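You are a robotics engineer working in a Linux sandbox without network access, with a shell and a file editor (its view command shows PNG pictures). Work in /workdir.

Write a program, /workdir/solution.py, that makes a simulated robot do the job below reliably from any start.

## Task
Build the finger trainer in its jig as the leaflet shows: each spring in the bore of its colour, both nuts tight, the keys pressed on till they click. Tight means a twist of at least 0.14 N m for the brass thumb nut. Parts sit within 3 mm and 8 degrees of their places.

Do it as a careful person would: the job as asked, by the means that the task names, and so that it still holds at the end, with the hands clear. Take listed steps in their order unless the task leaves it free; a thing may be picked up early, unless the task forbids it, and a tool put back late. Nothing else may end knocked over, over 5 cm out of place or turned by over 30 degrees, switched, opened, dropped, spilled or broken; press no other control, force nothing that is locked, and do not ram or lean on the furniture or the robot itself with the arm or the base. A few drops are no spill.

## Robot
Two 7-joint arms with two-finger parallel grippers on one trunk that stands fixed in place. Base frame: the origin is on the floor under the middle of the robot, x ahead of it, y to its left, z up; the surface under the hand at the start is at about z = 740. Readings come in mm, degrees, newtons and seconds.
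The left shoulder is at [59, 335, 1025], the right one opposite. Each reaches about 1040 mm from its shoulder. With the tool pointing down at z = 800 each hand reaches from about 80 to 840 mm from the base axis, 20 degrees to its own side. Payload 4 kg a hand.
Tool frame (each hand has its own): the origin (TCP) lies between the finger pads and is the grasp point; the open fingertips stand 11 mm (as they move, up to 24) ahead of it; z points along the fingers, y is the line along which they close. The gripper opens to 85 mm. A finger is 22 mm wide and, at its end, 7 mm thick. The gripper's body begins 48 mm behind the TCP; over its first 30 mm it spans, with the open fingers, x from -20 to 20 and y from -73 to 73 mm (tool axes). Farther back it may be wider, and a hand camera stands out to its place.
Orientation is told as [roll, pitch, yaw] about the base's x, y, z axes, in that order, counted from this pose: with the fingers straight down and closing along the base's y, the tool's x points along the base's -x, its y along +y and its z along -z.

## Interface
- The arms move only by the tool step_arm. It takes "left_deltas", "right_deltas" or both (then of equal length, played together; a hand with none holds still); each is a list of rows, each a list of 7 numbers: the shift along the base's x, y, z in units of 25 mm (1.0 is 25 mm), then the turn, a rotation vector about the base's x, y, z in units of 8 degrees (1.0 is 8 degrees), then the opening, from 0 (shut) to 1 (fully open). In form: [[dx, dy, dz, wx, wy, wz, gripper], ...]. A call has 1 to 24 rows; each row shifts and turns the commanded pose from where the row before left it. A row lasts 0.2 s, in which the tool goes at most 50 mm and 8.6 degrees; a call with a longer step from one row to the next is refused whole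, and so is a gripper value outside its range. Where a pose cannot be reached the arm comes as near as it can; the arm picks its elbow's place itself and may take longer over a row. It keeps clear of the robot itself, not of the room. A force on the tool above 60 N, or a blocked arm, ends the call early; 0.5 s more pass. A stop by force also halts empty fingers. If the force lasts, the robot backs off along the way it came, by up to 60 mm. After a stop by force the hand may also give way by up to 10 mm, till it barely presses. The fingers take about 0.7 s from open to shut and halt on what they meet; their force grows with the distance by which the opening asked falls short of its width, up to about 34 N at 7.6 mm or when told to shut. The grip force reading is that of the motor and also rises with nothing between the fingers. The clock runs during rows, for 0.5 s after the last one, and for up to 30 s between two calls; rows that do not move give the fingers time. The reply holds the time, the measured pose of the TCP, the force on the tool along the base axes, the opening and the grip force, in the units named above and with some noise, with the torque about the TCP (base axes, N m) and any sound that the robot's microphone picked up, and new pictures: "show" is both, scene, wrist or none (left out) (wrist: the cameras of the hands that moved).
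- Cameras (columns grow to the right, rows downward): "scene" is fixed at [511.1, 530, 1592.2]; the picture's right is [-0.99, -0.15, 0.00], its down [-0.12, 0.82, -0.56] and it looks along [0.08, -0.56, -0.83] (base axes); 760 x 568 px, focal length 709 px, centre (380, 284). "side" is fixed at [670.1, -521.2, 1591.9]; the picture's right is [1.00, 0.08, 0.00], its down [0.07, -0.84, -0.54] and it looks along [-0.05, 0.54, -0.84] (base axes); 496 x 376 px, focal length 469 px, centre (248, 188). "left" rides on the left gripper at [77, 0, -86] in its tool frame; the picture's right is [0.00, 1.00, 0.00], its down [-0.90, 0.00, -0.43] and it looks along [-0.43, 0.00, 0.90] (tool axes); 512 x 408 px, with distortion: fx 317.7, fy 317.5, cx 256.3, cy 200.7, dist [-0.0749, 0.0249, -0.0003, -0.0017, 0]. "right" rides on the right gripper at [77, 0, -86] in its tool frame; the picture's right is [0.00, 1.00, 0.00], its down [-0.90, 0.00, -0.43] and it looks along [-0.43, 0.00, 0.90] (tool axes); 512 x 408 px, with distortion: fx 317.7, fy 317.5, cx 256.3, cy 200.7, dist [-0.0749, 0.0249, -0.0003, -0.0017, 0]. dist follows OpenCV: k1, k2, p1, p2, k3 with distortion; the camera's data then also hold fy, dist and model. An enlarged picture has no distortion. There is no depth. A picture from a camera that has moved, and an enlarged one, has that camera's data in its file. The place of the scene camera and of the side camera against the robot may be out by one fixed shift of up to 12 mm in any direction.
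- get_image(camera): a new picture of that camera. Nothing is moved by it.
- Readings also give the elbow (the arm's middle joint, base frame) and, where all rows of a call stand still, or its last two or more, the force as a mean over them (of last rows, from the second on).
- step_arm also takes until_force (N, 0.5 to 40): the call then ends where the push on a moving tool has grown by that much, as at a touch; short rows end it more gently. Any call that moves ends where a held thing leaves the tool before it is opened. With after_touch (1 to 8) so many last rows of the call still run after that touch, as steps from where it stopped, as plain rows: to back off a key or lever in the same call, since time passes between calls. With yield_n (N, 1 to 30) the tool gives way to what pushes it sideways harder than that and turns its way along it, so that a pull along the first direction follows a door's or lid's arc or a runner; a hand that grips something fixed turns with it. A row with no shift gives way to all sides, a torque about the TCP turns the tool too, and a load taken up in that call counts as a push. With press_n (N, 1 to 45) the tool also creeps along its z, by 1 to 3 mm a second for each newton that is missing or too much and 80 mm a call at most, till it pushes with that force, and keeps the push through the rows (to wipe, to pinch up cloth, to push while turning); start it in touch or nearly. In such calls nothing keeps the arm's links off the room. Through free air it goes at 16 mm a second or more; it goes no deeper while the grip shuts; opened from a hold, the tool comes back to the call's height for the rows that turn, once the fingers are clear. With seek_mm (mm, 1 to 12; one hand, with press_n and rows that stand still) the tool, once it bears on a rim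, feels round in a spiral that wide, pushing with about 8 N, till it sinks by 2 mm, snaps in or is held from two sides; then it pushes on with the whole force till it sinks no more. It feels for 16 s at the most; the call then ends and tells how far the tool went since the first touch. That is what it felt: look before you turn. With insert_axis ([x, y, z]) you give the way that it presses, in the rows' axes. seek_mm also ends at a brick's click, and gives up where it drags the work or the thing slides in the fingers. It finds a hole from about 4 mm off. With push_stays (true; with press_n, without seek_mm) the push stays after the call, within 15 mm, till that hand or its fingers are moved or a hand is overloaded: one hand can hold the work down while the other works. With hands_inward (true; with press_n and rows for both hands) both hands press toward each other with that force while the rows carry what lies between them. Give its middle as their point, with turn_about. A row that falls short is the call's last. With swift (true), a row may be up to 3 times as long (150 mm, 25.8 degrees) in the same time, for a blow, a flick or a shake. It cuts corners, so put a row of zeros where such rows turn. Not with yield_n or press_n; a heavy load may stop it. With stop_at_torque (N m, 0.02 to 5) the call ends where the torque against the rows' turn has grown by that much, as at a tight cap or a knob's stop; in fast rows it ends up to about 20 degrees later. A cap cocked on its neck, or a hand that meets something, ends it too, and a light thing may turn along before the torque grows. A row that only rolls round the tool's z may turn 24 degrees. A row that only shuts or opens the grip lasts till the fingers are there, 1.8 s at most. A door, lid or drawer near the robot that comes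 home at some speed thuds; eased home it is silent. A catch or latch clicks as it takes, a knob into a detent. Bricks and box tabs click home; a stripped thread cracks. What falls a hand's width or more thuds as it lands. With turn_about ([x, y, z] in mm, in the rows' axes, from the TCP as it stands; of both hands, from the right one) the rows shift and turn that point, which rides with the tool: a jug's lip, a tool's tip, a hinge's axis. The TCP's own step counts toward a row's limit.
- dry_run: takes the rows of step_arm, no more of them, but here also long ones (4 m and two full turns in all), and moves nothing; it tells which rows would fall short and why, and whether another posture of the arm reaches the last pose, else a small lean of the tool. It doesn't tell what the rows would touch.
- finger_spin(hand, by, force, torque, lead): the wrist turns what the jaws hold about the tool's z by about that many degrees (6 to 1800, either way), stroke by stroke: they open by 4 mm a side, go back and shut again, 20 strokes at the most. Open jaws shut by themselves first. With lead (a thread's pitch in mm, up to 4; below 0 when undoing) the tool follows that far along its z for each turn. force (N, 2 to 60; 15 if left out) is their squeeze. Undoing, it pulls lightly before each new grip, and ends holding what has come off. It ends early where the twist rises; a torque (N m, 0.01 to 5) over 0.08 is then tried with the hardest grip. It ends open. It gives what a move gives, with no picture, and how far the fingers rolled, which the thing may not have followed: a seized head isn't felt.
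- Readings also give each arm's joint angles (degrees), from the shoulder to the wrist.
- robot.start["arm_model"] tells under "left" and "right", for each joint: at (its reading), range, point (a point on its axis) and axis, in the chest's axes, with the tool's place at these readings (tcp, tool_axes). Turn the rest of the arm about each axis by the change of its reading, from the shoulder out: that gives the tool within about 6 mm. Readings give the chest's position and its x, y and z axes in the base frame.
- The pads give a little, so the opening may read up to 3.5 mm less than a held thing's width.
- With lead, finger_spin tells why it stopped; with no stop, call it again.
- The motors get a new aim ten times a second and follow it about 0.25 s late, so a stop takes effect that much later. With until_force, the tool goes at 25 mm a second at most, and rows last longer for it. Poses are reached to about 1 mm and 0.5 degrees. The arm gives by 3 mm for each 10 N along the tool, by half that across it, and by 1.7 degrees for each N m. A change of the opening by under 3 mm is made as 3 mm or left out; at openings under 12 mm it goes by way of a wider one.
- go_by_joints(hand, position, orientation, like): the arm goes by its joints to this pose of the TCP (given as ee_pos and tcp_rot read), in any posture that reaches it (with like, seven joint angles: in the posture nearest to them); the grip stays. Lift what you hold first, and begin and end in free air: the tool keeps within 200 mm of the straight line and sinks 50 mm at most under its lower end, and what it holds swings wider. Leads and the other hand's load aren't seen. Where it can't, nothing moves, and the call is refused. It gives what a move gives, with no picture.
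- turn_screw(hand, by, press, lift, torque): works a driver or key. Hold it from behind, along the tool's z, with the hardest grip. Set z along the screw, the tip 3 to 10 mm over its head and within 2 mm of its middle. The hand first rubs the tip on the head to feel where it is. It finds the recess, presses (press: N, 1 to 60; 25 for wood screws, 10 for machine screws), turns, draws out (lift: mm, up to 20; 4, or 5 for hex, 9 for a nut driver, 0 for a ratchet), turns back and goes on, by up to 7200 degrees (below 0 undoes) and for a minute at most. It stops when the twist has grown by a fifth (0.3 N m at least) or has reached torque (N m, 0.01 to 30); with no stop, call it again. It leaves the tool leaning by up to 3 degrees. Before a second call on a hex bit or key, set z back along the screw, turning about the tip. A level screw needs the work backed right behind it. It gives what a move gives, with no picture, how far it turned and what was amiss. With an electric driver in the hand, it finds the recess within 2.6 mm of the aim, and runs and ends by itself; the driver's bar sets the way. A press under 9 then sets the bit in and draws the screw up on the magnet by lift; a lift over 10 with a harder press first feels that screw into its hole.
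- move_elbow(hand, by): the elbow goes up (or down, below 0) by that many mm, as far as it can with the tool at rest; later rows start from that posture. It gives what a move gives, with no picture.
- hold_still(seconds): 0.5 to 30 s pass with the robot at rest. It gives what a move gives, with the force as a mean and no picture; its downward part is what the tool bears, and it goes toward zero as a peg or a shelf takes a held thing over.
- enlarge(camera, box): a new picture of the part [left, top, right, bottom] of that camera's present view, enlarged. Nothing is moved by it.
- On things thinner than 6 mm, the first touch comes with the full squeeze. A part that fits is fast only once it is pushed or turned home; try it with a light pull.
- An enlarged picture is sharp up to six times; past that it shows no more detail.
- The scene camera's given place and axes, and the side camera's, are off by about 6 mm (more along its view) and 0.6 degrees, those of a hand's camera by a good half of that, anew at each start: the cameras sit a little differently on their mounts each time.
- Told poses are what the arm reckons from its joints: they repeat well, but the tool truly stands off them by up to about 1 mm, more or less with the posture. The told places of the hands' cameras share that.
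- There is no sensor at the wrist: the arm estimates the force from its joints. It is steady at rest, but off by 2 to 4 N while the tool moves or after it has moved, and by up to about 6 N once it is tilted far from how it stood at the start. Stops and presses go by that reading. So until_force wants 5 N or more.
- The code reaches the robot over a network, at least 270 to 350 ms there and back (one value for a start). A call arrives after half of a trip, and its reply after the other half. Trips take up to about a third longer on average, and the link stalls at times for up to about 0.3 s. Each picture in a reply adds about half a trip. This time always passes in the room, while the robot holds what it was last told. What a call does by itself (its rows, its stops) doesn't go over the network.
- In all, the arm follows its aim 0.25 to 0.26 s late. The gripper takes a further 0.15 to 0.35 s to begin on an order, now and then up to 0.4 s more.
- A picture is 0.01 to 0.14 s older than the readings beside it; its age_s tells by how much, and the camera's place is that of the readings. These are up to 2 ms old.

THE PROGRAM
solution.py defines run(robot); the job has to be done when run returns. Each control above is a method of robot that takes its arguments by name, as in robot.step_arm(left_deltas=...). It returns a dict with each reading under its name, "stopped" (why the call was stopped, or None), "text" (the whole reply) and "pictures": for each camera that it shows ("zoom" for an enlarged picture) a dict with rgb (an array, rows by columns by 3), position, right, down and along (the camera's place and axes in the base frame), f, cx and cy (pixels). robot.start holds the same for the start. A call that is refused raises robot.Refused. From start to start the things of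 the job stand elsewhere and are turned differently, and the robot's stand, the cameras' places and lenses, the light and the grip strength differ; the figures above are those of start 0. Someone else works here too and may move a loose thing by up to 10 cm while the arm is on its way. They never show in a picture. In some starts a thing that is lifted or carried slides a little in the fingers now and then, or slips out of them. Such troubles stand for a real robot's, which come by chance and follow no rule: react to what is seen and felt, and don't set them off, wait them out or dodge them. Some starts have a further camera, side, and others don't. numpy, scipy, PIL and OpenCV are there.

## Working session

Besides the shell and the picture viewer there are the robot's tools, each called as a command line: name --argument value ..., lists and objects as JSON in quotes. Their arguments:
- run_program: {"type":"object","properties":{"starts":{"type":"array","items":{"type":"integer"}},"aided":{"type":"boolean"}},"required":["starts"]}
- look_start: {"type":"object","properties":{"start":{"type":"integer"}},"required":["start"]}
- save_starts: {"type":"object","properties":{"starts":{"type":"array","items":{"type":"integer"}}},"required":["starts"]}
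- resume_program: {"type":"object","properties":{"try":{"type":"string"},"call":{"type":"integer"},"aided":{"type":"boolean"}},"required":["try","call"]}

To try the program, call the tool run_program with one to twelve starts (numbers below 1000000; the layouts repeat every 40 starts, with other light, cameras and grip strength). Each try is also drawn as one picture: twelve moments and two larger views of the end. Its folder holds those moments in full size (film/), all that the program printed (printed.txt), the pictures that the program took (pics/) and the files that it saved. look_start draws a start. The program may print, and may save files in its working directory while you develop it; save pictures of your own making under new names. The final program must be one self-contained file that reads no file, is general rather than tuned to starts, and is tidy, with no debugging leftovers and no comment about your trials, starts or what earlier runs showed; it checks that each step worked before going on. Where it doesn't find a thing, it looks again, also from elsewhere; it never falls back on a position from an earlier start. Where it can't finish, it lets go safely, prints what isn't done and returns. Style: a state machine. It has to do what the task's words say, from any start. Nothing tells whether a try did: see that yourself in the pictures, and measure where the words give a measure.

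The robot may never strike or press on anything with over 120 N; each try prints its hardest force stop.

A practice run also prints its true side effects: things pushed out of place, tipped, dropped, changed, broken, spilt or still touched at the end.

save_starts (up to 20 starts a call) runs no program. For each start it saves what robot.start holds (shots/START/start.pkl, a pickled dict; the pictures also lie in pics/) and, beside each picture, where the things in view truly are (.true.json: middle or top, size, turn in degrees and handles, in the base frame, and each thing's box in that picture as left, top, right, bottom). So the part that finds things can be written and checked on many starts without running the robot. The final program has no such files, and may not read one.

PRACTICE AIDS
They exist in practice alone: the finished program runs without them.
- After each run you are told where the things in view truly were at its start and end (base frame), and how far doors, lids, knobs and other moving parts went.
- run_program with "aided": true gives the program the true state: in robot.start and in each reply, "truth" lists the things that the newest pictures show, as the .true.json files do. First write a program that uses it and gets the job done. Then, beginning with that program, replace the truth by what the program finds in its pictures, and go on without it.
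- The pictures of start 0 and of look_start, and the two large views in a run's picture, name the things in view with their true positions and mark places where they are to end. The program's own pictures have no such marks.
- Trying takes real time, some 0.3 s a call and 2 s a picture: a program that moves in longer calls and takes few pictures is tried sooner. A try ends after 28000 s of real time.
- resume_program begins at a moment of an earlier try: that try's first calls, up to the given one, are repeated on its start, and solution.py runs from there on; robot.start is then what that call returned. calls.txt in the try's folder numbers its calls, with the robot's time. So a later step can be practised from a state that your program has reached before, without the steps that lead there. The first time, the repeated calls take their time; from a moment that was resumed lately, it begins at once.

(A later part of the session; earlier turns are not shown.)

```bash
cd /workdir && ls && wc -l src/*.py && cat build.sh && cat src/a_geometry.py src/b_vision.py
```

```text
build.sh
cat2.py
core.py
cs.py
devlib.py
dl.py
ed.py
exp.py
exp_lib.py
g1.py
g2.py
holds.py
jigs.json
jigs.py
lm.py
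mkstate.py
mont.py
montage.py
old
pics
reach_plate.py
runs
sf.py
shots
slides.py
solution.py
src
start0
state.py
stats.py
t1.py
t10.py
t11.py
t12.py
t13.py
t14.py
t15.py
t16.py
t17.py
t18.py
t19.py
t2.py
t20.py
t21.py
t3.py
t4.py
t5.py
t6.py
t7.py
t8.py
t9.py
tr.py
view
vis.py
x_drop.py
   129 src/a_geometry.py
   257 src/b_vision.py
   267 src/c_arm.py
   224 src/d_shapes.py
   431 src/e_parts.py
   203 src/f_planning.py
   507 src/g_job.py
   118 src/z_dev.py
  2136 total
#!/bin/bash
# build.sh [extra files]: development build
cat src/[a-y]_*.py src/z_dev.py "$@" > solution.py
cat src/[a-y]_*.py src/z_dev.py > core.py
python3 -c "import solution"
from collections import Counter
from dataclasses import dataclass, replace
from enum import Enum
from functools import cache
from itertools import product
from typing import Callable

import cv2
import numpy as np
from scipy.ndimage import gaussian_filter1d
from scipy.spatial.transform import Rotation

# ----------------------------------------------------------------------------
# Geometry.  Lengths are in mm, angles in degrees, poses are 4 x 4 matrices.
# ----------------------------------------------------------------------------

X, Y, Z = np.eye(3)
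FINGERS_DOWN = np.diag([-1.0, 1.0, -1.0])


def turn(axis, degrees):
    return Rotation.from_rotvec(unit(axis) * degrees, degrees=True).as_matrix()


def turn_vector(matrix):
    return Rotation.from_matrix(matrix).as_rotvec(degrees=True)


def unit(vector):
    vector = np.asarray(vector, float)
    return vector / (np.linalg.norm(vector, axis=-1, keepdims=True) + 1e-12)


def norm(vector):
    return float(np.linalg.norm(vector))


def pose(place=(0, 0, 0), axes=None):
    matrix = np.eye(4)
    matrix[:3, 3] = place
    if axes is not None:
        matrix[:3, :3] = axes
    return matrix


def small_pose(six):
    return pose(six[:3], Rotation.from_rotvec(six[3:], degrees=True).as_matrix())


def step_between(start, end):
    """The shift and the turn vector, in the base's axes, from one pose to another."""
    return np.r_[end[:3, 3] - start[:3, 3], turn_vector(end[:3, :3] @ start[:3, :3].T)]


def stepped(start, step):
    return pose(start[:3, 3] + step[:3], small_pose(step)[:3, :3] @ start[:3, :3])


def inverse(matrix):
    return np.linalg.inv(matrix)


def apply(matrix, points):
    return np.asarray(points, float) @ matrix[:3, :3].T + matrix[:3, 3]


def apply_each(matrices, points):
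    return np.einsum("cij,nj->cni", matrices[:, :3, :3], points) + matrices[:, None, :3, 3]


def place_of(matrix):
    return matrix[:3, 3].copy()


def shifted(matrix, shift):
    return pose(shift) @ matrix


def heading(vector):
    return float(np.degrees(np.arctan2(vector[1], vector[0])))


def wrap(degrees):
    return (degrees + 180.0) % 360.0 - 180.0


def angle_between(a, b):
    return float(np.degrees(np.arccos(np.clip(unit(a) @ unit(b), -1, 1))))


def tilt_of(matrix):
    return angle_between(matrix[:3, 2], Z)


def attitude(yaw, pitch=0.0, roll=0.0):
    """Tool axes.  The pitch, about the closing line, leans the wrist to the camera's side."""
    return turn(Z, yaw) @ turn(X, roll) @ turn(Y, -pitch) @ FINGERS_DOWN


def attitude_angles(axes):
    x, y, z = (axes @ FINGERS_DOWN).T
    return np.degrees([np.arctan2(-y[0], y[1]), np.arctan2(x[2], z[2]), np.arcsin(np.clip(y[2], -1, 1))])


def tool_angles(tool):
    """What a reading calls the orientation of a pose."""
    return Rotation.from_matrix(tool[:3, :3] @ FINGERS_DOWN).as_euler("xyz", degrees=True)


def corners(where, half_length, half_width, height, foot=0.0):
    return apply(where, list(product((-half_length, half_length), (-half_width, half_width), (foot, height))))


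def box_distance(points, where, half_length, half_width, height):
    """How far each point lies outside a box that stands on the table; below 0 inside."""
    local = apply(inverse(where), points)
    beyond = np.stack([abs(local[..., 0]) - half_length, abs(local[..., 1]) - half_width,
                       local[..., 2] - height], -1)
    return np.linalg.norm(np.maximum(beyond, 0), axis=-1) + np.minimum(beyond.max(-1), 0)


def hidden_by(eye, points, where, low, high):
    """Which of the lines of sight from the eye to the points pass through a box."""
    start = apply(inverse(where), eye)
    rays = apply(inverse(where), points) - start
    rays = np.where(np.abs(rays) < 1e-6, 1e-6, rays)
    a, b = (np.array(low) - start) / rays, (np.array(high) - start) / rays
    enter, leave = np.minimum(a, b).max(-1), np.maximum(a, b).min(-1)
    return (enter < leave) & (enter < 1) & (leave > 0)


# ----------------------------------------------------------------------------
# Pictures, and the fitting of outlines to them
# ----------------------------------------------------------------------------

CAMERA_TILT = 25.49
CAMERA_MOUNT = pose([76.76, 0.0, -86.69], turn(Y, -CAMERA_TILT) @ turn(Z, 90))
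CAMERA_SIZE = np.array([512.0, 408.0])
PAD_HALF_WIDTH, PAD_LENGTH, PAD_THICKNESS, PAD_RUBBER = 11.0, 37.35, 6.66, 1.64


def fingertip_reach(opening):
    """How far the fingertips stand ahead of the TCP; they swing on links."""
    return float(np.sqrt(57.49 ** 2 - (opening / 2 - 5.5) ** 2) - 33.3)


def finger_boxes(tool, opening):
    """Boxes round the pads and their links, each a pose with two opposite corners."""
    half, tip = opening / 2, fingertip_reach(opening)
    return [(tool, (-x, side * (half + inner), tip - back), (x, side * (half + outer), tip - front))
            for x, inner, outer, back, front in ((11.5, -0.6, 8, 38, -0.3), (8, 7, 19, 38, 8), (15, 1, 30, 70, 38))
            for side in (1, -1)]


# Colours are told against the table's mat, which cancels light and colour cast.
# The arguments are logarithms: red over green, blue over green, and brightness.
COLOURS = {
    "mat": lambda r, b, light: (abs(r - b) < 0.11) & (abs(b) < 0.12),
    "orange": lambda r, b, light: (r > 0.47) & (b < -0.52) & (light > -0.7),
    "wood": lambda r, b, light: (r > 0.27) & (r < 0.5) & (b < -0.33) & (b > -0.2 - 1.2 * r),
    "white": lambda r, b, light: (r - b > 0.12) & (r - b < 0.54) & (r > 0) & (light > -0.2),
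    "brass": lambda r, b, light: COLOURS["yellow"](r, b, light) | ((r - b > 0.2) & (light > 0.35)),
    "teal": lambda r, b, light: (r < -0.27) & (abs(b + 0.07) < 0.2),
    "yellow": lambda r, b, light: (r > 0.1) & (r < 0.48) & (b < -0.24 - 1.2 * r),
    "red": lambda r, b, light: (r > 0.55) & (b > -0.1 - 0.5 * r),
    "green": lambda r, b, light: (r < 0.05) & (b < -0.3),
    "blue": lambda r, b, light: b > 0.14,
}


def told_camera(picture):
    axes = np.stack([picture["right"], picture["down"], picture["along"]], 1)
    return pose(picture["position"], Rotation.from_matrix(axes).as_matrix())


class View:
    """A picture of a hand's camera, with the camera's and the tool's pose."""

    def __init__(self, picture, mount, opening, mat=None, told_mount=CAMERA_MOUNT):
        self.rgb, self.mat = picture["rgb"], mat
        self.focal = np.array([picture["f"], picture.get("fy", picture["f"])], float)
        self.centre = np.array([picture["cx"], picture["cy"]], float) - 0.5
        self.distortion = np.array(picture.get("dist", np.zeros(5)), float)
        self.tool = told_camera(picture) @ inverse(told_mount)
        self.camera = self.tool @ mount
        self.opening, self.screens = opening, finger_boxes(self.tool, opening)
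        self.smooth = cv2.GaussianBlur(self.rgb.astype(np.float32), (0, 0), 1.0)
        self.light = cv2.GaussianBlur((self.rgb.astype(np.float32) / 255) ** 2.2, (0, 0), 1.0)

    @property
    def eye(self):
        return place_of(self.camera)

    def project(self, points):
        seen = apply(inverse(self.camera), points)
        depth = np.maximum(seen[..., 2], 1.0)
        x, y = np.clip(seen[..., 0] / depth, -2, 2), np.clip(seen[..., 1] / depth, -2, 2)
        k1, k2, p1, p2, _ = self.distortion
        r2 = x * x + y * y
        gain = 1 + k1 * r2 + k2 * r2 * r2
        bent = np.stack([x * gain + 2 * p1 * x * y + p2 * (r2 + 2 * x * x),
                         y * gain + p1 * (r2 + 2 * y * y) + 2 * p2 * x * y], -1)
        return self.centre + self.focal * bent

    def point_at(self, pixels, height):
        """Where the rays of these pixels meet the level plane at that height."""
        bent = (np.asarray(pixels, float) - self.centre) / self.focal
        straight = bent
        for _ in range(4):
            r2 = (straight ** 2).sum(-1, keepdims=True)
            straight = bent / (1 + self.distortion[0] * r2 + self.distortion[1] * r2 * r2)
        rays = np.concatenate([straight, np.ones_like(straight[..., :1])], -1) @ self.camera[:3, :3].T
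        return self.eye + rays * (height - self.eye[2]) / np.minimum(rays[..., 2:], -0.05)

    def scale_at(self, point):
        """Pixels for each mm at that point."""
        return self.focal[0] / max(apply(inverse(self.camera), point)[2], 1.0)

    def shows(self, points, margin=4):
        """Which points lie in the picture, and not behind the fingers or what they hold."""
        pixels = self.project(points)
        size = np.array(self.rgb.shape[1::-1])
        inside = ((pixels > margin) & (pixels < size - margin)).all(-1)
        for box in self.screens:
            inside &= ~hidden_by(self.eye, points, *box)
        return inside

    def sample(self, image, pixels):
        """Values of an image of this view at pixels of any shape (..., 2)."""
        flat = pixels.reshape(-1, 2).astype(np.float32)
        rows = -(-len(flat) // 1024)
        padded = np.zeros((rows * 1024, 2), np.float32)
        padded[:len(flat)] = flat
        values = cv2.remap(image, padded.reshape(rows, 1024, 2), None, cv2.INTER_LINEAR,
                           borderMode=cv2.BORDER_REPLICATE)
        return values.reshape(rows * 1024, -1)[:len(flat)].reshape(pixels.shape[:-1] + image.shape[2:])

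    @property
    def free_rows(self):
        """How many of the picture's rows, from its top, are clear of the fingers."""
        corner = apply(self.tool, [PAD_HALF_WIDTH, 0, fingertip_reach(self.opening)])
        return int(np.clip(self.project(corner)[1] - 5, 1, len(self.rgb)))

    def mat_colour(self):
        tones = np.log(self.smooth[:self.free_rows:2, ::2].reshape(-1, 3) + 4)
        blueness = tones[:, 2] - tones[:, 0]
        return np.median(tones[abs(blueness - np.percentile(blueness, 70)) < 0.1], 0)

    def is_colour(self, name, values):
        red, green, blue = np.moveaxis(np.log(values + 4) - self.mat, -1, 0)
        return COLOURS[name](red - green, blue - green, green)

    def mask(self, name):
        return self.is_colour(name, self.smooth)

    def share(self, name, points):
        """The share of the points in view that have this colour."""
        points = points[self.shows(points, 1)]
        if len(points) == 0:
            return 0.0
        return float(self.is_colour(name, self.sample(self.smooth, self.project(points))).mean())

    def covered_by(self, points, margin=0.0):
        """A mask of the pixels that the points' hull takes up, widened by a margin in mm."""
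        hull = cv2.convexHull(np.round(self.project(points)).astype(np.int32))
        mask = np.zeros(self.rgb.shape[:2], np.uint8)
        cv2.fillConvexPoly(mask, hull, 1)
        cv2.polylines(mask, [hull], True, 1, 1 + int(2 * margin * self.scale_at(points.mean(0))))
        return mask > 0


def line(start, end, count):
    """Points of an edge, each with the edge's direction: an array (count, 2, 3)."""
    start, end = np.array(start, float), np.array(end, float)
    along = (np.arange(count)[:, None] + 0.5) / count
    return np.stack([start + (end - start) * along, np.tile(unit(end - start), (count, 1))], 1)


def arc(centre, radius, count, middle=0.0, half_span=180.0):
    angles = np.radians(middle + half_span * (2 * (np.arange(count) + 0.5) / count - 1))
    cos, sin, flat = np.cos(angles), np.sin(angles), np.zeros(count)
    return np.stack([np.array(centre, float) + radius * np.stack([cos, sin, flat], 1),
                     np.stack([-sin, cos, flat], 1)], 1)


def edges_in_view(view, outline, where):
    """The outline's points in the part's own axes that this view can show."""
    edges = np.concatenate(outline(apply(inverse(where), view.eye)))
    return edges[view.shows(apply(where, edges[:, 0]))]


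def pixel_normals(view, edges, where):
    pixels = view.project(apply(where, edges[:, 0]))
    along = unit(view.project(apply(where, edges[:, 0] + 0.1 * edges[:, 1])) - pixels)
    return pixels, np.stack([along[:, 1], -along[:, 0]], 1)


def nearest_edges(view, pixels, normals, reach):
    """For each pixel, the strongest edge within reach along its normal."""
    reach = max(3, int(reach))
    steps = np.arange(-reach - 3, reach + 4)
    along = np.stack([-normals[:, 1], normals[:, 0]], 1)
    grid = (pixels[:, None, None] + normals[:, None, None] * steps[None, :, None, None]
            + along[:, None, None] * np.arange(-2, 3)[None, None, :, None])
    profile = view.sample(view.light, grid).mean(2)
    slope = np.linalg.norm(gaussian_filter1d(profile, 1.0, axis=1, order=1), axis=2)
    contrast = 116 * slope / (gaussian_filter1d(profile.mean(2), 2.0, axis=1) + 0.004) ** 0.55
    merit = np.sqrt(contrast) * np.exp(-0.5 * (steps / reach) ** 2)
    merit[:, 1:-1] *= (slope[:, 1:-1] >= slope[:, 2:]) & (slope[:, 1:-1] >= slope[:, :-2])
    merit[:, :3] = merit[:, -3:] = 0
    rows, best = np.arange(len(pixels)), merit.argmax(1).clip(1, len(steps) - 2)
    before, peak, after = (slope[rows, best + k] for k in (-1, 0, 1))
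    offset = steps[best] + np.clip(0.5 * (before - after) / (before - 2 * peak + after - 1e-12), -1, 1)
    return pixels + normals * offset[:, None], (merit[rows, best] > 0) & (contrast[rows, best] > 1.0)


def best_match(view, outline, guess, candidates, slack=0.35):
    """Of the candidate poses, the one whose outline lies best on the picture's edges."""
    edges = edges_in_view(view, outline, guess)
    if len(edges) < 8:
        return guess
    blur = max(1.0, slack * view.scale_at(place_of(guess)))
    tone = cv2.GaussianBlur(view.smooth, (0, 0), blur)
    slopes = [cv2.Sobel(tone, cv2.CV_32F, *order) * blur / 8 for order in ((1, 0), (0, 1))]
    _, normals = pixel_normals(view, edges, guess)
    pixels = view.project(apply_each(candidates, edges[:, 0]))
    gx, gy = (view.sample(slope, pixels) for slope in slopes)
    across = np.linalg.norm(gx * normals[:, :1] + gy * normals[:, 1:], axis=-1)
    along = np.linalg.norm(gx * normals[:, 1:] - gy * normals[:, :1], axis=-1)
    merit = np.maximum(across - along, 0) / (across + 6.0)
    return candidates[merit.mean(1).argmax()]


def pose_grid(guess, pivot, *ranges):
    """Poses round a guess; each range is (which of the six freedoms, reach, step)."""
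    axes = [np.arange(-round(reach / step), round(reach / step) + 1) * step for _, reach, step in ranges]
    mesh = np.stack(np.meshgrid(*axes, indexing="ij"), -1).reshape(-1, len(ranges))
    six = np.zeros((len(mesh), 6))
    six[:, [freedom for freedom, _, _ in ranges]] = mesh
    moves = np.tile(np.eye(4), (len(mesh), 1, 1))
    moves[:, :3, 3] = six[:, :3]
    moves[:, :3, :3] = Rotation.from_rotvec(six[:, 3:], degrees=True).as_matrix()
    return pivot @ moves @ inverse(pivot) @ guess


def fit_outline(sightings, guess, spread, pivot=None, reaches=(1.2, 0.8, 0.5, 0.4)):
    """Refines a pose so that outlines lie on the edges of their pictures.

    sightings are pairs of a view and an outline.  spread tells how far the pose
    may be off, as three shifts and three turns in the pivot's axes.  Returns
    the pose and the share of the outline that found its edge.
    """
    pivot = guess if pivot is None else pivot
    stiffness = 1 / np.maximum(np.asarray(spread, float), 1e-3) ** 2
    six = np.zeros(6)

    def moved(by):
        return pivot @ small_pose(by) @ inverse(pivot) @ guess

    for reach in reaches:
        pairs, total = [], 0
        for view, outline in sightings:
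            edges = edges_in_view(view, outline, moved(six))
            if len(edges) == 0:
                continue
            scale = view.scale_at(apply(moved(six), edges[:, 0].mean(0)))
            pixels, normals = pixel_normals(view, edges, moved(six))
            found, good = nearest_edges(view, pixels, normals, reach * scale)
            pairs.append((view, edges[good, 0], found[good], normals[good] / scale))
            close = max(0.25, 0.9 / scale)
            total += len(edges)
        if sum(len(points) for _, points, _, _ in pairs) < 8:
            return guess, 0.0

        def misses(by):
            where = moved(by)
            return np.concatenate([((view.project(apply(where, points)) - found) * normals).sum(1)
                                   for view, points, found, normals in pairs])

        for width in (reach / 2, reach / 3, reach / 3):
            miss = misses(six)
            slope = np.stack([(misses(six + 1e-3 * step) - miss) / 1e-3 for step in np.eye(6)], 1)
            weight = 1 / (1 + (miss / width) ** 2) ** 2 / 0.2 ** 2
            six = six - np.linalg.solve(slope.T @ (slope * weight[:, None]) + np.diag(stiffness),
                                        slope.T @ (weight * miss) + stiffness * six)
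    return moved(six), float((np.abs(misses(six)) < close).sum() / total)
```

```bash
cd /workdir && cat src/c_arm.py src/d_shapes.py
```

```text
# ----------------------------------------------------------------------------
# An arm with its gripper and its camera
# ----------------------------------------------------------------------------

FULL_OPENING = 85.0
WRIST_TO_TCP = 309.5
EASY_REACH, FULL_REACH = 714.0, 726.0
WORK_PITCH, EASY_PITCHES, STEEP_PITCHES = -18.0, (-39.0, 9.0), (-61.0, 38.0)
STILL = np.zeros(6)


def finger_outline(opening):
    """The edges of both pads as their camera sees them, in the tool's axes."""
    half, tip, x = opening / 2, fingertip_reach(opening), PAD_HALF_WIDTH
    root, corner = tip - PAD_LENGTH, tip - 3.5
    edges = []
    for side in (1, -1):
        face, rubber, back = (side * (half + depth) for depth in (0.05, PAD_RUBBER, PAD_THICKNESS))
        edges += [line((x, back, tip - 5), (x, back, root + 2), 14),
                  line((x, rubber, tip - 5), (x, rubber, root + 2), 10),
                  line((-x, face, tip - 6), (-x, face, root + 2), 14),
                  line((-5, face, tip), (5, face, tip), 6),
                  line((x, rubber, corner), (x, back - side, corner), 7),
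                  line((x, rubber + side, root), (x, back - side, root), 5)]
    return lambda eye: edges


@cache
def hand_points(opening):
    """Points on the skin of the fingers, the gripper's body and the camera, in the tool's axes."""
    half, tip = opening / 2, fingertip_reach(opening)
    points = []
    for back in (0, 5, 12, 20, 30, 40, 50, 60, 72, 84, 96):
        outer = min(half + 7 + 0.46 * max(back - 4, 0), 73)
        thick = PAD_HALF_WIDTH if back < 40 else 20
        points += [(x * thick, side * y, tip - back) for x in (-1, -0.5, 0, 0.5, 1) for side in (1, -1)
                   for y in (half, (half + outer) / 2, outer)]
    points += [point for z in (-92, -120, -150) for point in arc((0, 0, z), 43, 16)[:, 0]]
    return np.concatenate([points, corners(CAMERA_MOUNT, 15, 15, 0, -30)])


class Arm:
    def __init__(self, rig, name):
        self.rig, self.name = rig, name
        self.side = 1 if name == "left" else -1
        self.lens, self.mat = rig.robot.start["pictures"][name], None
        self.offset = np.zeros(3)       # from the told TCP to the one that goes with the pictures
        self.mount = self.told_mount = inverse(self.tool) @ told_camera(self.lens)
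        self.asked_opening = min(FULL_OPENING, self.read("grip_width"))
        model = rig.robot.start["arm_model"][name]
        self.shoulder = np.array(model["point"][1]) + rig.robot.start["chest position"]
        self.first_joints = self.read("joint angles")
        self.aim, self.free_moves = self.tool, 0

    # Readings

    def read(self, what):
        value = self.rig.readings[f"{self.name}_{what}"]
        return np.array(value, float) if isinstance(value, (list, tuple)) else value

    @property
    def tool(self):
        axes = Rotation.from_euler("xyz", self.read("tcp_rot"), degrees=True).as_matrix()
        return pose(self.read("ee_pos") + self.offset, axes @ FINGERS_DOWN)

    @property
    def opening(self):
        return self.read("grip_width")

    # Reach

    def to_wrist(self, tool):
        return apply(tool, [0, 0, -WRIST_TO_TCP]) - self.shoulder

    def stretch(self, tool):
        return norm(self.to_wrist(tool))

    def twist(self, tool):
        """About how far the last joint stands from its middle at that pose."""
        return wrap(attitude_angles(tool[:3, :3])[0] - heading(self.to_wrist(tool)) - 180)

    def can_lean(self, tool):
        """The tool can lean far only with its camera toward the other arm."""
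        yaw, pitch, roll = attitude_angles(tool[:3, :3])
        low, high = STEEP_PITCHES if abs(wrap(yaw - 90 * self.side)) < 25 else EASY_PITCHES
        return low < pitch < high and abs(roll) < 50

    def reaches(self, tool):
        return self.stretch(tool) < FULL_REACH and abs(self.twist(tool)) < 152 and self.can_lean(tool)

    def drawn_in(self, tool, reach=EASY_REACH):
        """The pose, shifted level toward the shoulder as far as the reach demands."""
        wrist = self.to_wrist(tool)
        excess = norm(wrist[:2]) - np.sqrt(max(reach ** 2 - wrist[2] ** 2, 0))
        return shifted(tool, -unit(wrist * [1, 1, 0]) * max(excess, 0))

    # Motion

    def play(self, steps, loaded=False, **options):
        """Plays steps (a shift and a turn vector each); tells why it was stopped, or None.

        loaded says that the tool bears on something, and so stays behind its aim.
        """
        for first in range(0, len(steps), 24):
            batch = steps[first:first + 24]
            rows = [[*map(float, step / [25, 25, 25, 8, 8, 8]), self.asked_opening / FULL_OPENING] for step in batch]
            stopped = self.rig.call("step_arm", **{f"{self.name}_deltas": rows}, **options)
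            for step in batch:
                self.aim = stepped(self.aim, step)
            if "show" in options:
                self.agree_with_camera()
            if stopped or not loaded:
                self.follow_aim(afresh=bool(stopped) or "press_n" in options)
            if stopped:
                return stopped
        return None

    def agree_with_camera(self):
        """Takes up the small gap between the told places of the tool and of its camera."""
        told = told_camera(self.rig.readings["pictures"][self.name]) @ inverse(self.told_mount)
        gap = place_of(told) - place_of(self.tool)
        self.offset, self.aim = self.offset + gap, shifted(self.aim, gap)

    def follow_aim(self, afresh):
        """Keeps track of the commanded pose, round which the readings scatter."""
        gap = step_between(self.aim, self.tool)
        self.free_moves = 0 if afresh or abs(gap).max() > 2 else self.free_moves + 1
        self.aim = stepped(self.aim, gap / min(self.free_moves + 1, 5))

    def steps_to(self, poses, speed):
        steps, here, start = [], self.aim, attitude_angles(self.aim[:3, :3])
        wound = self.side * (160 - self.read("joint angles")[6])
        start[0] = wound + wrap(start[0] - wound)
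        for goal in poses:
            end = attitude_angles(goal[:3, :3])
            end[0] = heading(self.to_wrist(goal)) + self.side * 180 + self.twist(goal)
            origin, way = place_of(here), place_of(goal) - place_of(here)
            count = int(np.ceil(max(norm(way) / (speed * 0.2), np.abs(end - start).sum() / 8.0, 1)))
            for share in np.arange(1, count + 1) / count:
                then = pose(origin + share * way, attitude(*(start + share * (end - start))))
                then = self.drawn_in(then, FULL_REACH + 2)
                steps.append(step_between(here, then))
                here = then
            start = end
        return steps

    def go(self, *poses, speed=170.0, rest=0, **options):
        """Goes in straight lines through the poses, at a speed in mm a second."""
        return self.play(self.steps_to(poses, speed) + [STILL] * rest, **options)

    def shift(self, by, speed=60.0, rest=0, **options):
        count = int(np.ceil(max(norm(by) / (speed * 0.2), 1)))
        return self.play([np.r_[by, 0, 0, 0] / count] * count + [STILL] * rest, **options)

    def travel(self, goal, height, **options):
        """Goes up to a height, across with the tool leaning little, and down to the goal."""
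        ways = []
        for end in (self.aim, goal):
            over = shifted(end, Z * max(height - end[2, 3], 0))
            yaw, pitch, roll = attitude_angles(end[:3, :3])
            way = [over] if end[2, 3] < height - 1 else []
            if not EASY_PITCHES[0] < pitch < EASY_PITCHES[1]:
                way.append(pose(place_of(over), attitude(yaw, np.clip(pitch, *EASY_PITCHES), roll)))
            ways.append([self.drawn_in(tool) for tool in way])
        return self.go(*ways[0], *ways[1][::-1], goal, rest=1, **options)

    @property
    def wrist_flipped(self):
        joints = self.read("joint angles")
        return abs(joints[4]) > 100 or joints[5] < 0

    def unflip(self, goal):
        """Goes by the joints to a pose in free air, in the posture that the arm had at first."""
        self.rig.call("go_by_joints", hand=self.name, position=place_of(goal).tolist(),
                      orientation=tool_angles(goal).tolist(), like=self.first_joints.tolist())
        self.follow_aim(afresh=True)

    def miss(self, goal):
        """How far the fingertips are from where a pose would have them."""
        tip = Z * fingertip_reach(self.opening)
        return apply(self.tool, tip) - apply(goal, tip)

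    def settle(self, goal, speed=70.0, within=0.35):
        """Goes to a pose, and corrects till the fingertips are close to it in the level."""
        stopped = self.go(goal, speed=speed, rest=1)
        for _ in range(3):
            miss = self.miss(goal)
            if stopped or norm(miss[:2]) < within:
                break
            stopped = self.play([np.r_[-0.7 * miss, 0, 0, 0]])
        return stopped

    def grip(self, opening):
        self.asked_opening = float(np.clip(opening, 0, FULL_OPENING))
        return self.play([STILL])

    def spin(self, degrees, lead, force, torque):
        """Turns what is between the jaws, stroke by stroke; tells why it stopped, or None."""
        stopped = self.rig.call("finger_spin", hand=self.name, by=degrees, lead=lead, force=force, torque=torque)
        self.asked_opening = self.opening
        self.follow_aim(afresh=True)
        return stopped

    # Camera

    def over(self, eye, axes=None):
        """The tool's pose that brings the camera to a place, or as near as the arm reaches."""
        axes = attitude(90 * self.side, WORK_PITCH) if axes is None else axes
        return self.drawn_in(pose(eye - axes @ place_of(self.mount), axes))

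    def view(self, picture):
        return View(picture, self.mount, self.opening, self.mat, self.told_mount)

    def look(self):
        """A whole picture; it has to show mostly the mat, which sets the colours."""
        view = self.view(self.rig.robot.get_image(camera=self.name)["pictures"][self.name])
        view.mat = self.mat = view.mat_colour()
        return view

    def look_at(self, points, margin=0.0):
        """An enlarged picture that holds the points, with a margin in mm."""
        seen = apply(inverse(self.tool @ self.mount), np.reshape(points, (-1, 3)))
        depth = np.maximum(seen[:, 2:], 20.0)
        pixels = self.lens["f"] * seen[:, :2] / depth + [self.lens["cx"], self.lens["cy"]]
        rim = self.lens["f"] * margin / depth
        low, high = (pixels - rim).min(0), (pixels + rim).max(0)
        half = np.clip(((high - low) / CAMERA_SIZE).max(), 1 / 6, 0.98) * CAMERA_SIZE / 2
        middle = np.clip((low + high) / 2, half, CAMERA_SIZE - half)
        box = [int(round(edge)) for edge in np.r_[middle - half, middle + half]]
        return self.view(self.rig.robot.enlarge(camera=self.name, box=box)["pictures"]["zoom"])

    def calibrate(self):
        """Finds how the camera sits on its mount from the fingers; tells if that worked."""
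        views = []
        for opening, sides in ((FULL_OPENING, [(1,), (-1,)]), (22.0, [(1, -1)])):
            self.grip(opening)
            tip = fingertip_reach(opening)
            for shown in sides:
                pads = list(product((-PAD_HALF_WIDTH, PAD_HALF_WIDTH), np.multiply(shown, opening / 2 + 4),
                                    (tip, tip - 34)))
                views.append(self.look_at(apply(self.tool, pads), 9))
        sightings = [(view, finger_outline(view.opening)) for view in views]
        for view in views:
            view.camera, view.screens = self.told_mount, []
        grid = pose_grid(np.eye(4), self.told_mount, (0, 10, 0.5), (1, 10, 0.5), (2, 15, 2.5))
        fingers, quality = fit_outline(sightings, best_match(*sightings[-1], np.eye(4), grid),
                                       [5, 5, 5, 0.5, 0.5, 0.5], self.told_mount, (1.5, 1.2, 0.8, 0.5, 0.4, 0.3))
        self.mount = inverse(fingers) @ self.told_mount
        return quality > 0.75


class Rig:
    """The robot with its newest readings."""

    def __init__(self, robot):
        self.robot = robot
        self.readings = robot.start
        self.clicked = False
        self.arms = self.left, self.right = Arm(self, "left"), Arm(self, "right")

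    def call(self, control, **arguments):
        self.readings = getattr(self.robot, control)(**arguments)
        sounds = [row for row in self.readings["text"].splitlines() if row.startswith("heard")]
        self.clicked |= any("snap" in sound or "click" in sound for sound in sounds)
        return self.readings["stopped"]


# ----------------------------------------------------------------------------
# The parts' shapes.  Each has its origin in the middle of its foot and z up;
# the x of the long ones points to the round end.  The jig's origin is on the
# floor of its pocket.  An outline gives the edges that show from a place.
# ----------------------------------------------------------------------------

JIG_FLOOR, JIG_DEPTH = 10.0, 14.0
JIG_BASE, JIG_BLOCK = (115.0, 40.0, 0.0), (90.0, 22.0, JIG_DEPTH)
FRAME_HEIGHT, POST_TOP, STUD_TOP, STUD_X = 34.0, 53.0, 70.0, 66.0
BORES = {"yellow": -33.0, "red": -11.0, "green": 11.0, "blue": 33.0}
PLATE_THICKNESS, PLATE_RADIUS = 6.0, 11.88
TRAY_HEIGHT = 16.0
TRAINER = (78.0, 12.0, 88.0)


def rim(eye, radius, z, count, far=False, half_span=75.0, x=0.0):
    """The stretch of a level circle that faces the eye, or lies away from it."""
    return arc((x, 0, z), radius, count, heading(eye - x * X) + 180 * far, half_span)


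def flanks(eye, radius, low, high, count, x=0.0):
    """The two lines at which an upright cylinder ends as seen from the eye."""
    distance = norm((eye - x * X)[:2])
    if distance < 1.5 * radius:
        return []
    spots = [x * X + turn(Z, heading(eye - x * X) + side * np.degrees(np.arccos(radius / distance))) @ X * radius
             for side in (1, -1)]
    return [line(spot + low * Z, spot + high * Z, count) for spot in spots]


def jig_outline(eye):
    z = JIG_DEPTH
    edges = [line((-78.65, -10, z), (-78.65, 10, z), 8), arc((STUD_X, 0, z), 12.65, 12, 0, 85)]
    for side in (1, -1):
        edges += [line((-84, side * 22, z), (84, side * 22, z), 20),
                  line((side * 90, -16, z), (side * 90, 16, z), 10),
                  line((-75, side * 12.65, z), (64, side * 12.65, z), 20)]
    return edges


def label_outline(x):
    """The coloured strips on either side of a bore."""
    z, edges = FRAME_HEIGHT + 0.2, []
    for side in (1, -1):
        edges.append(line((x - 6, side * 8.5, z), (x + 6, side * 8.5, z), 4))
        edges += [line((x + end, side * 9, z), (x + end, side * 12, z), 1) for end in (7, -7)]
    return edges


def bore_outline(eye, x=0.0):
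    return [arc((x, 0, FRAME_HEIGHT), 6.92, 16), *label_outline(x)]


def post_outline(eye, x):
    return [*flanks(eye, 2.45, POST_TOP + 8, STUD_TOP - 2, 4, x), rim(eye, 8.0, POST_TOP - 1.5, 8, far=True, x=x)]


def frame_top_outline(eye, bore=bore_outline):
    z, far = FRAME_HEIGHT, -12 * np.sign(eye[1])
    edges = [line((-78, -11, z), (-78, 11, z), 6)]
    for x in BORES.values():
        edges += bore(eye, x)
    for side in (1, -1):
        edges += [line((side * 42, far, z), (side * 58, far, z), 5), *post_outline(eye, side * STUD_X)]
    return edges


def side_label_outline(eye):
    """The coloured patches on the frame's side, where that side shows."""
    near, z, edges = 12.2 * np.sign(eye[1]), FRAME_HEIGHT, []
    for x in BORES.values():
        edges += [line((x - 6, near, z - 12), (x + 6, near, z - 12), 4)]
        edges += [line((x + end, near, z - 11), (x + end, near, z - 1), 3) for end in (7, -7)]
    return edges if abs(eye[1]) > 45 else []


def frame_outline(eye):
    near = 12.2 * np.sign(eye[1])
    foot = [line((-70, near, 0), (60, near, 0), 20)] if abs(eye[1]) > 30 else []
    return frame_top_outline(eye) + side_label_outline(eye) + foot


def filled_frame_outline(eye):
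    """The frame with springs and plungers in it, which hide the bores and the far strips."""
    sides = (1, -1) if abs(eye[1]) < 25 else (np.sign(eye[1]),)
    edges = side_label_outline(eye)
    for x in BORES.values():
        edges += [line((x + end, side * 9, FRAME_HEIGHT), (x + end, side * 12, FRAME_HEIGHT), 2)
                  for side in sides for end in (7, -7)]
        edges.append(rim(eye, 4.0, 76.5, 6, far=True, half_span=90, x=x))
    for x in (STUD_X, -STUD_X):
        edges += [arc((x, 0, STUD_TOP - 0.5), 2.2, 10), *flanks(eye, 2.45, POST_TOP + 3, STUD_TOP - 2, 4, x)]
    return edges


def built_outline(eye):
    """The frame with the plate on it, from one side."""
    near, top = PLATE_RADIUS * np.sign(eye[1]), POST_TOP + PLATE_THICKNESS
    return [*side_label_outline(eye), line((-62, near, POST_TOP), (62, near, POST_TOP), 30),
            *(line((side * 46, -near, top), (side * 55, -near, top), 5) for side in (1, -1))]


def plate_edge_outline(eye):
    z, edges = PLATE_THICKNESS, []
    for side in (1, -1):
        edges += [line((-62, side * PLATE_RADIUS, z), (62, side * PLATE_RADIUS, z), 24),
                  arc((side * STUD_X, 0, z), PLATE_RADIUS, 12, 90 - side * 90, 70)]
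    return edges


def plate_outline(eye):
    holes = [arc((x, 0, PLATE_THICKNESS), 4.78, 14) for x in BORES.values()]
    holes += [arc((side * STUD_X, 0, PLATE_THICKNESS), 3.15, 10) for side in (1, -1)]
    return holes + plate_edge_outline(eye)


def stud_outline(eye):
    """A stud as it stands out of the plate; the origin is that of the frame, under the stud."""
    plate_top = POST_TOP + PLATE_THICKNESS
    return [rim(eye, 2.45, STUD_TOP - 0.8, 10, far=True, half_span=90),
            *flanks(eye, 2.45, plate_top + 2, STUD_TOP - 1, 5), rim(eye, 3.15, plate_top, 8)]


def spring_top_outline(eye):
    return [rim(eye, 6.35, 39.2, 16, far=True, half_span=100), arc((0, 0, 39.2), 4.85, 16)]


def spring_outline(eye):
    return [*spring_top_outline(eye), rim(eye, 6.35, 0.8, 14), *flanks(eye, 6.2, 3, 37, 8)]


def plunger_top_outline(eye):
    return [arc((0, 0, 42), 2.5, 12), arc((0, 0, 40.5), 4.0, 16), *flanks(eye, 4.0, 26, 39, 4)]


def plunger_outline(eye):
    return [*plunger_top_outline(eye), rim(eye, 7.45, 13.2, 18, half_span=95)]


def nut_top_outline(eye):
    return [arc((0, 0, 24), 9.0, 24), arc((0, 0, 24), 2.8, 14)]


def nut_outline(eye):
    return [*nut_top_outline(eye), rim(eye, 7.0, 0.3, 8, half_span=50)]


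def key_outline(eye):
    return [rim(eye, 9.5, 13.0, 18, far=True, half_span=85), rim(eye, 9.5, 0.4, 18, half_span=80),
            *flanks(eye, 9.5, 1, 12, 4)]


@dataclass(frozen=True, eq=False)
class Body:
    """A part's shape as it is known whichever way it lies."""
    outline: Callable
    skin: dict          # for each colour, points with the way they face (zero: every way)
    rests: dict         # the tilts at which it may rest on the table, each with its middle's height
    hinge: np.ndarray   # the one of its axes that stays level as it tips over
    coiled: bool = False    # its edges are broken, so it is known more by how it fills its colour


def facing(points, way=(0, 0, 0)):
    return np.stack([points, np.tile(way, (len(points), 1))], 1)


def spots(xs, ys, z):
    return np.array(list(product(xs, ys, np.atleast_1d(z))), float)


def ring(radius, z, count=12):
    return arc((0, 0, z), radius, count)[:, 0]


def turned_body(colour, rests, profile, coiled=False):
    """A round part, from its radii and heights from foot to top."""
    radii, heights = np.array(profile, float).T
    barrels = [(r, z, z2) for (r, z), (r2, z2) in zip(profile, profile[1:]) if r == r2]

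    def outline(eye):
        edges = [arc((0, 0, z), r, int(2.5 * r) + 8) for r, z in profile]
        for r, low, high in barrels:
            edges += flanks(eye, r, low + 0.5, high - 0.5, int((high - low) / 2) + 1)
        edges = np.concatenate(edges)
        rays = edges[:, :1] + unit(eye - edges[:, :1]) * np.arange(0.5, 45, 0.5)[:, None]
        inside = np.hypot(rays[..., 0], rays[..., 1]) < np.interp(rays[..., 2], heights, radii, 0, 0) - 0.1
        return [edges[~inside.any(1)]]

    skin = np.concatenate([ring(r - 0.3, z, 8) for r, low, high in barrels for z in (low, high)])
    return Body(outline, {colour: facing(skin)}, rests, Y, coiled)


def tipped_frame_outline(eye):
    near, way = 12.1 * np.sign(eye[1]), unit(eye - FRAME_HEIGHT * Z)
    edges = []
    for x in (STUD_X, -STUD_X):
        edges += flanks(eye, 8.0, FRAME_HEIGHT + 6, POST_TOP - 2, 4, x) + flanks(eye, 2.45, POST_TOP + 5, STUD_TOP, 4, x)
    if way[2] > 0.2:
        edges += [edge for x in BORES.values() for edge in bore_outline(eye, x)]
    if abs(way[1]) > 0.2:
        edges += [*side_label_outline(eye), line((-76, near, 0), (64, near, 0), 20), line((-78, near, 1), (-78, near, 33), 6)]
    if abs(way[1]) > 0.2 and way[2] < 0.2:
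        edges.append(line((-52, near, FRAME_HEIGHT), (52, near, FRAME_HEIGHT), 16))
    return edges


def label_skin(x):
    xs = (x - 6, x + 6)
    return np.concatenate([facing(spots(xs, (-11.5, 11.5), FRAME_HEIGHT), Z),
                           *(facing(spots(xs, (side * 12.2,), (23, 33)), side * Y) for side in (1, -1))])


FRAME_BODY = Body(tipped_frame_outline, {colour: label_skin(x) for colour, x in BORES.items()},
                  {0: 35, 90: 12, -90: 12}, X)
PLATE_SKIN = np.r_[spots(np.linspace(-66, 66, 9), (-11.5, 11.5), 6), spots((-77, 77), (0,), 6)]
PLATE_BODY = Body(plate_outline, {"white": facing(PLATE_SKIN)}, {0: 3}, Y)
SPRING_BODIES = {colour: turned_body(colour, {0: 20, 90: 6.4}, ((4.85, 0), (6.35, 0), (6.35, 40), (4.85, 40)), True)
                 for colour in BORES}
PLUNGER_BODY = turned_body("white", {0: 21, 97: 6.6}, ((3, 0), (4.5, 1.5), (4.5, 12), (7.45, 13.2), (7.45, 14.8),
                                                       (4, 16), (4, 40.5), (2.5, 42)))
NUT_BODY = turned_body("brass", {0: 12, 90: 9, 180: 12}, ((2.8, 0), (7, 0), (7, 12), (9, 12), (9, 24), (2.8, 24)))
KEY_BODY = turned_body("teal", {0: 7, 90: 9.5, 180: 7}, ((4, 0), (9.5, 0), (9.5, 8), (9.5, 13), (8.5, 14)))
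```

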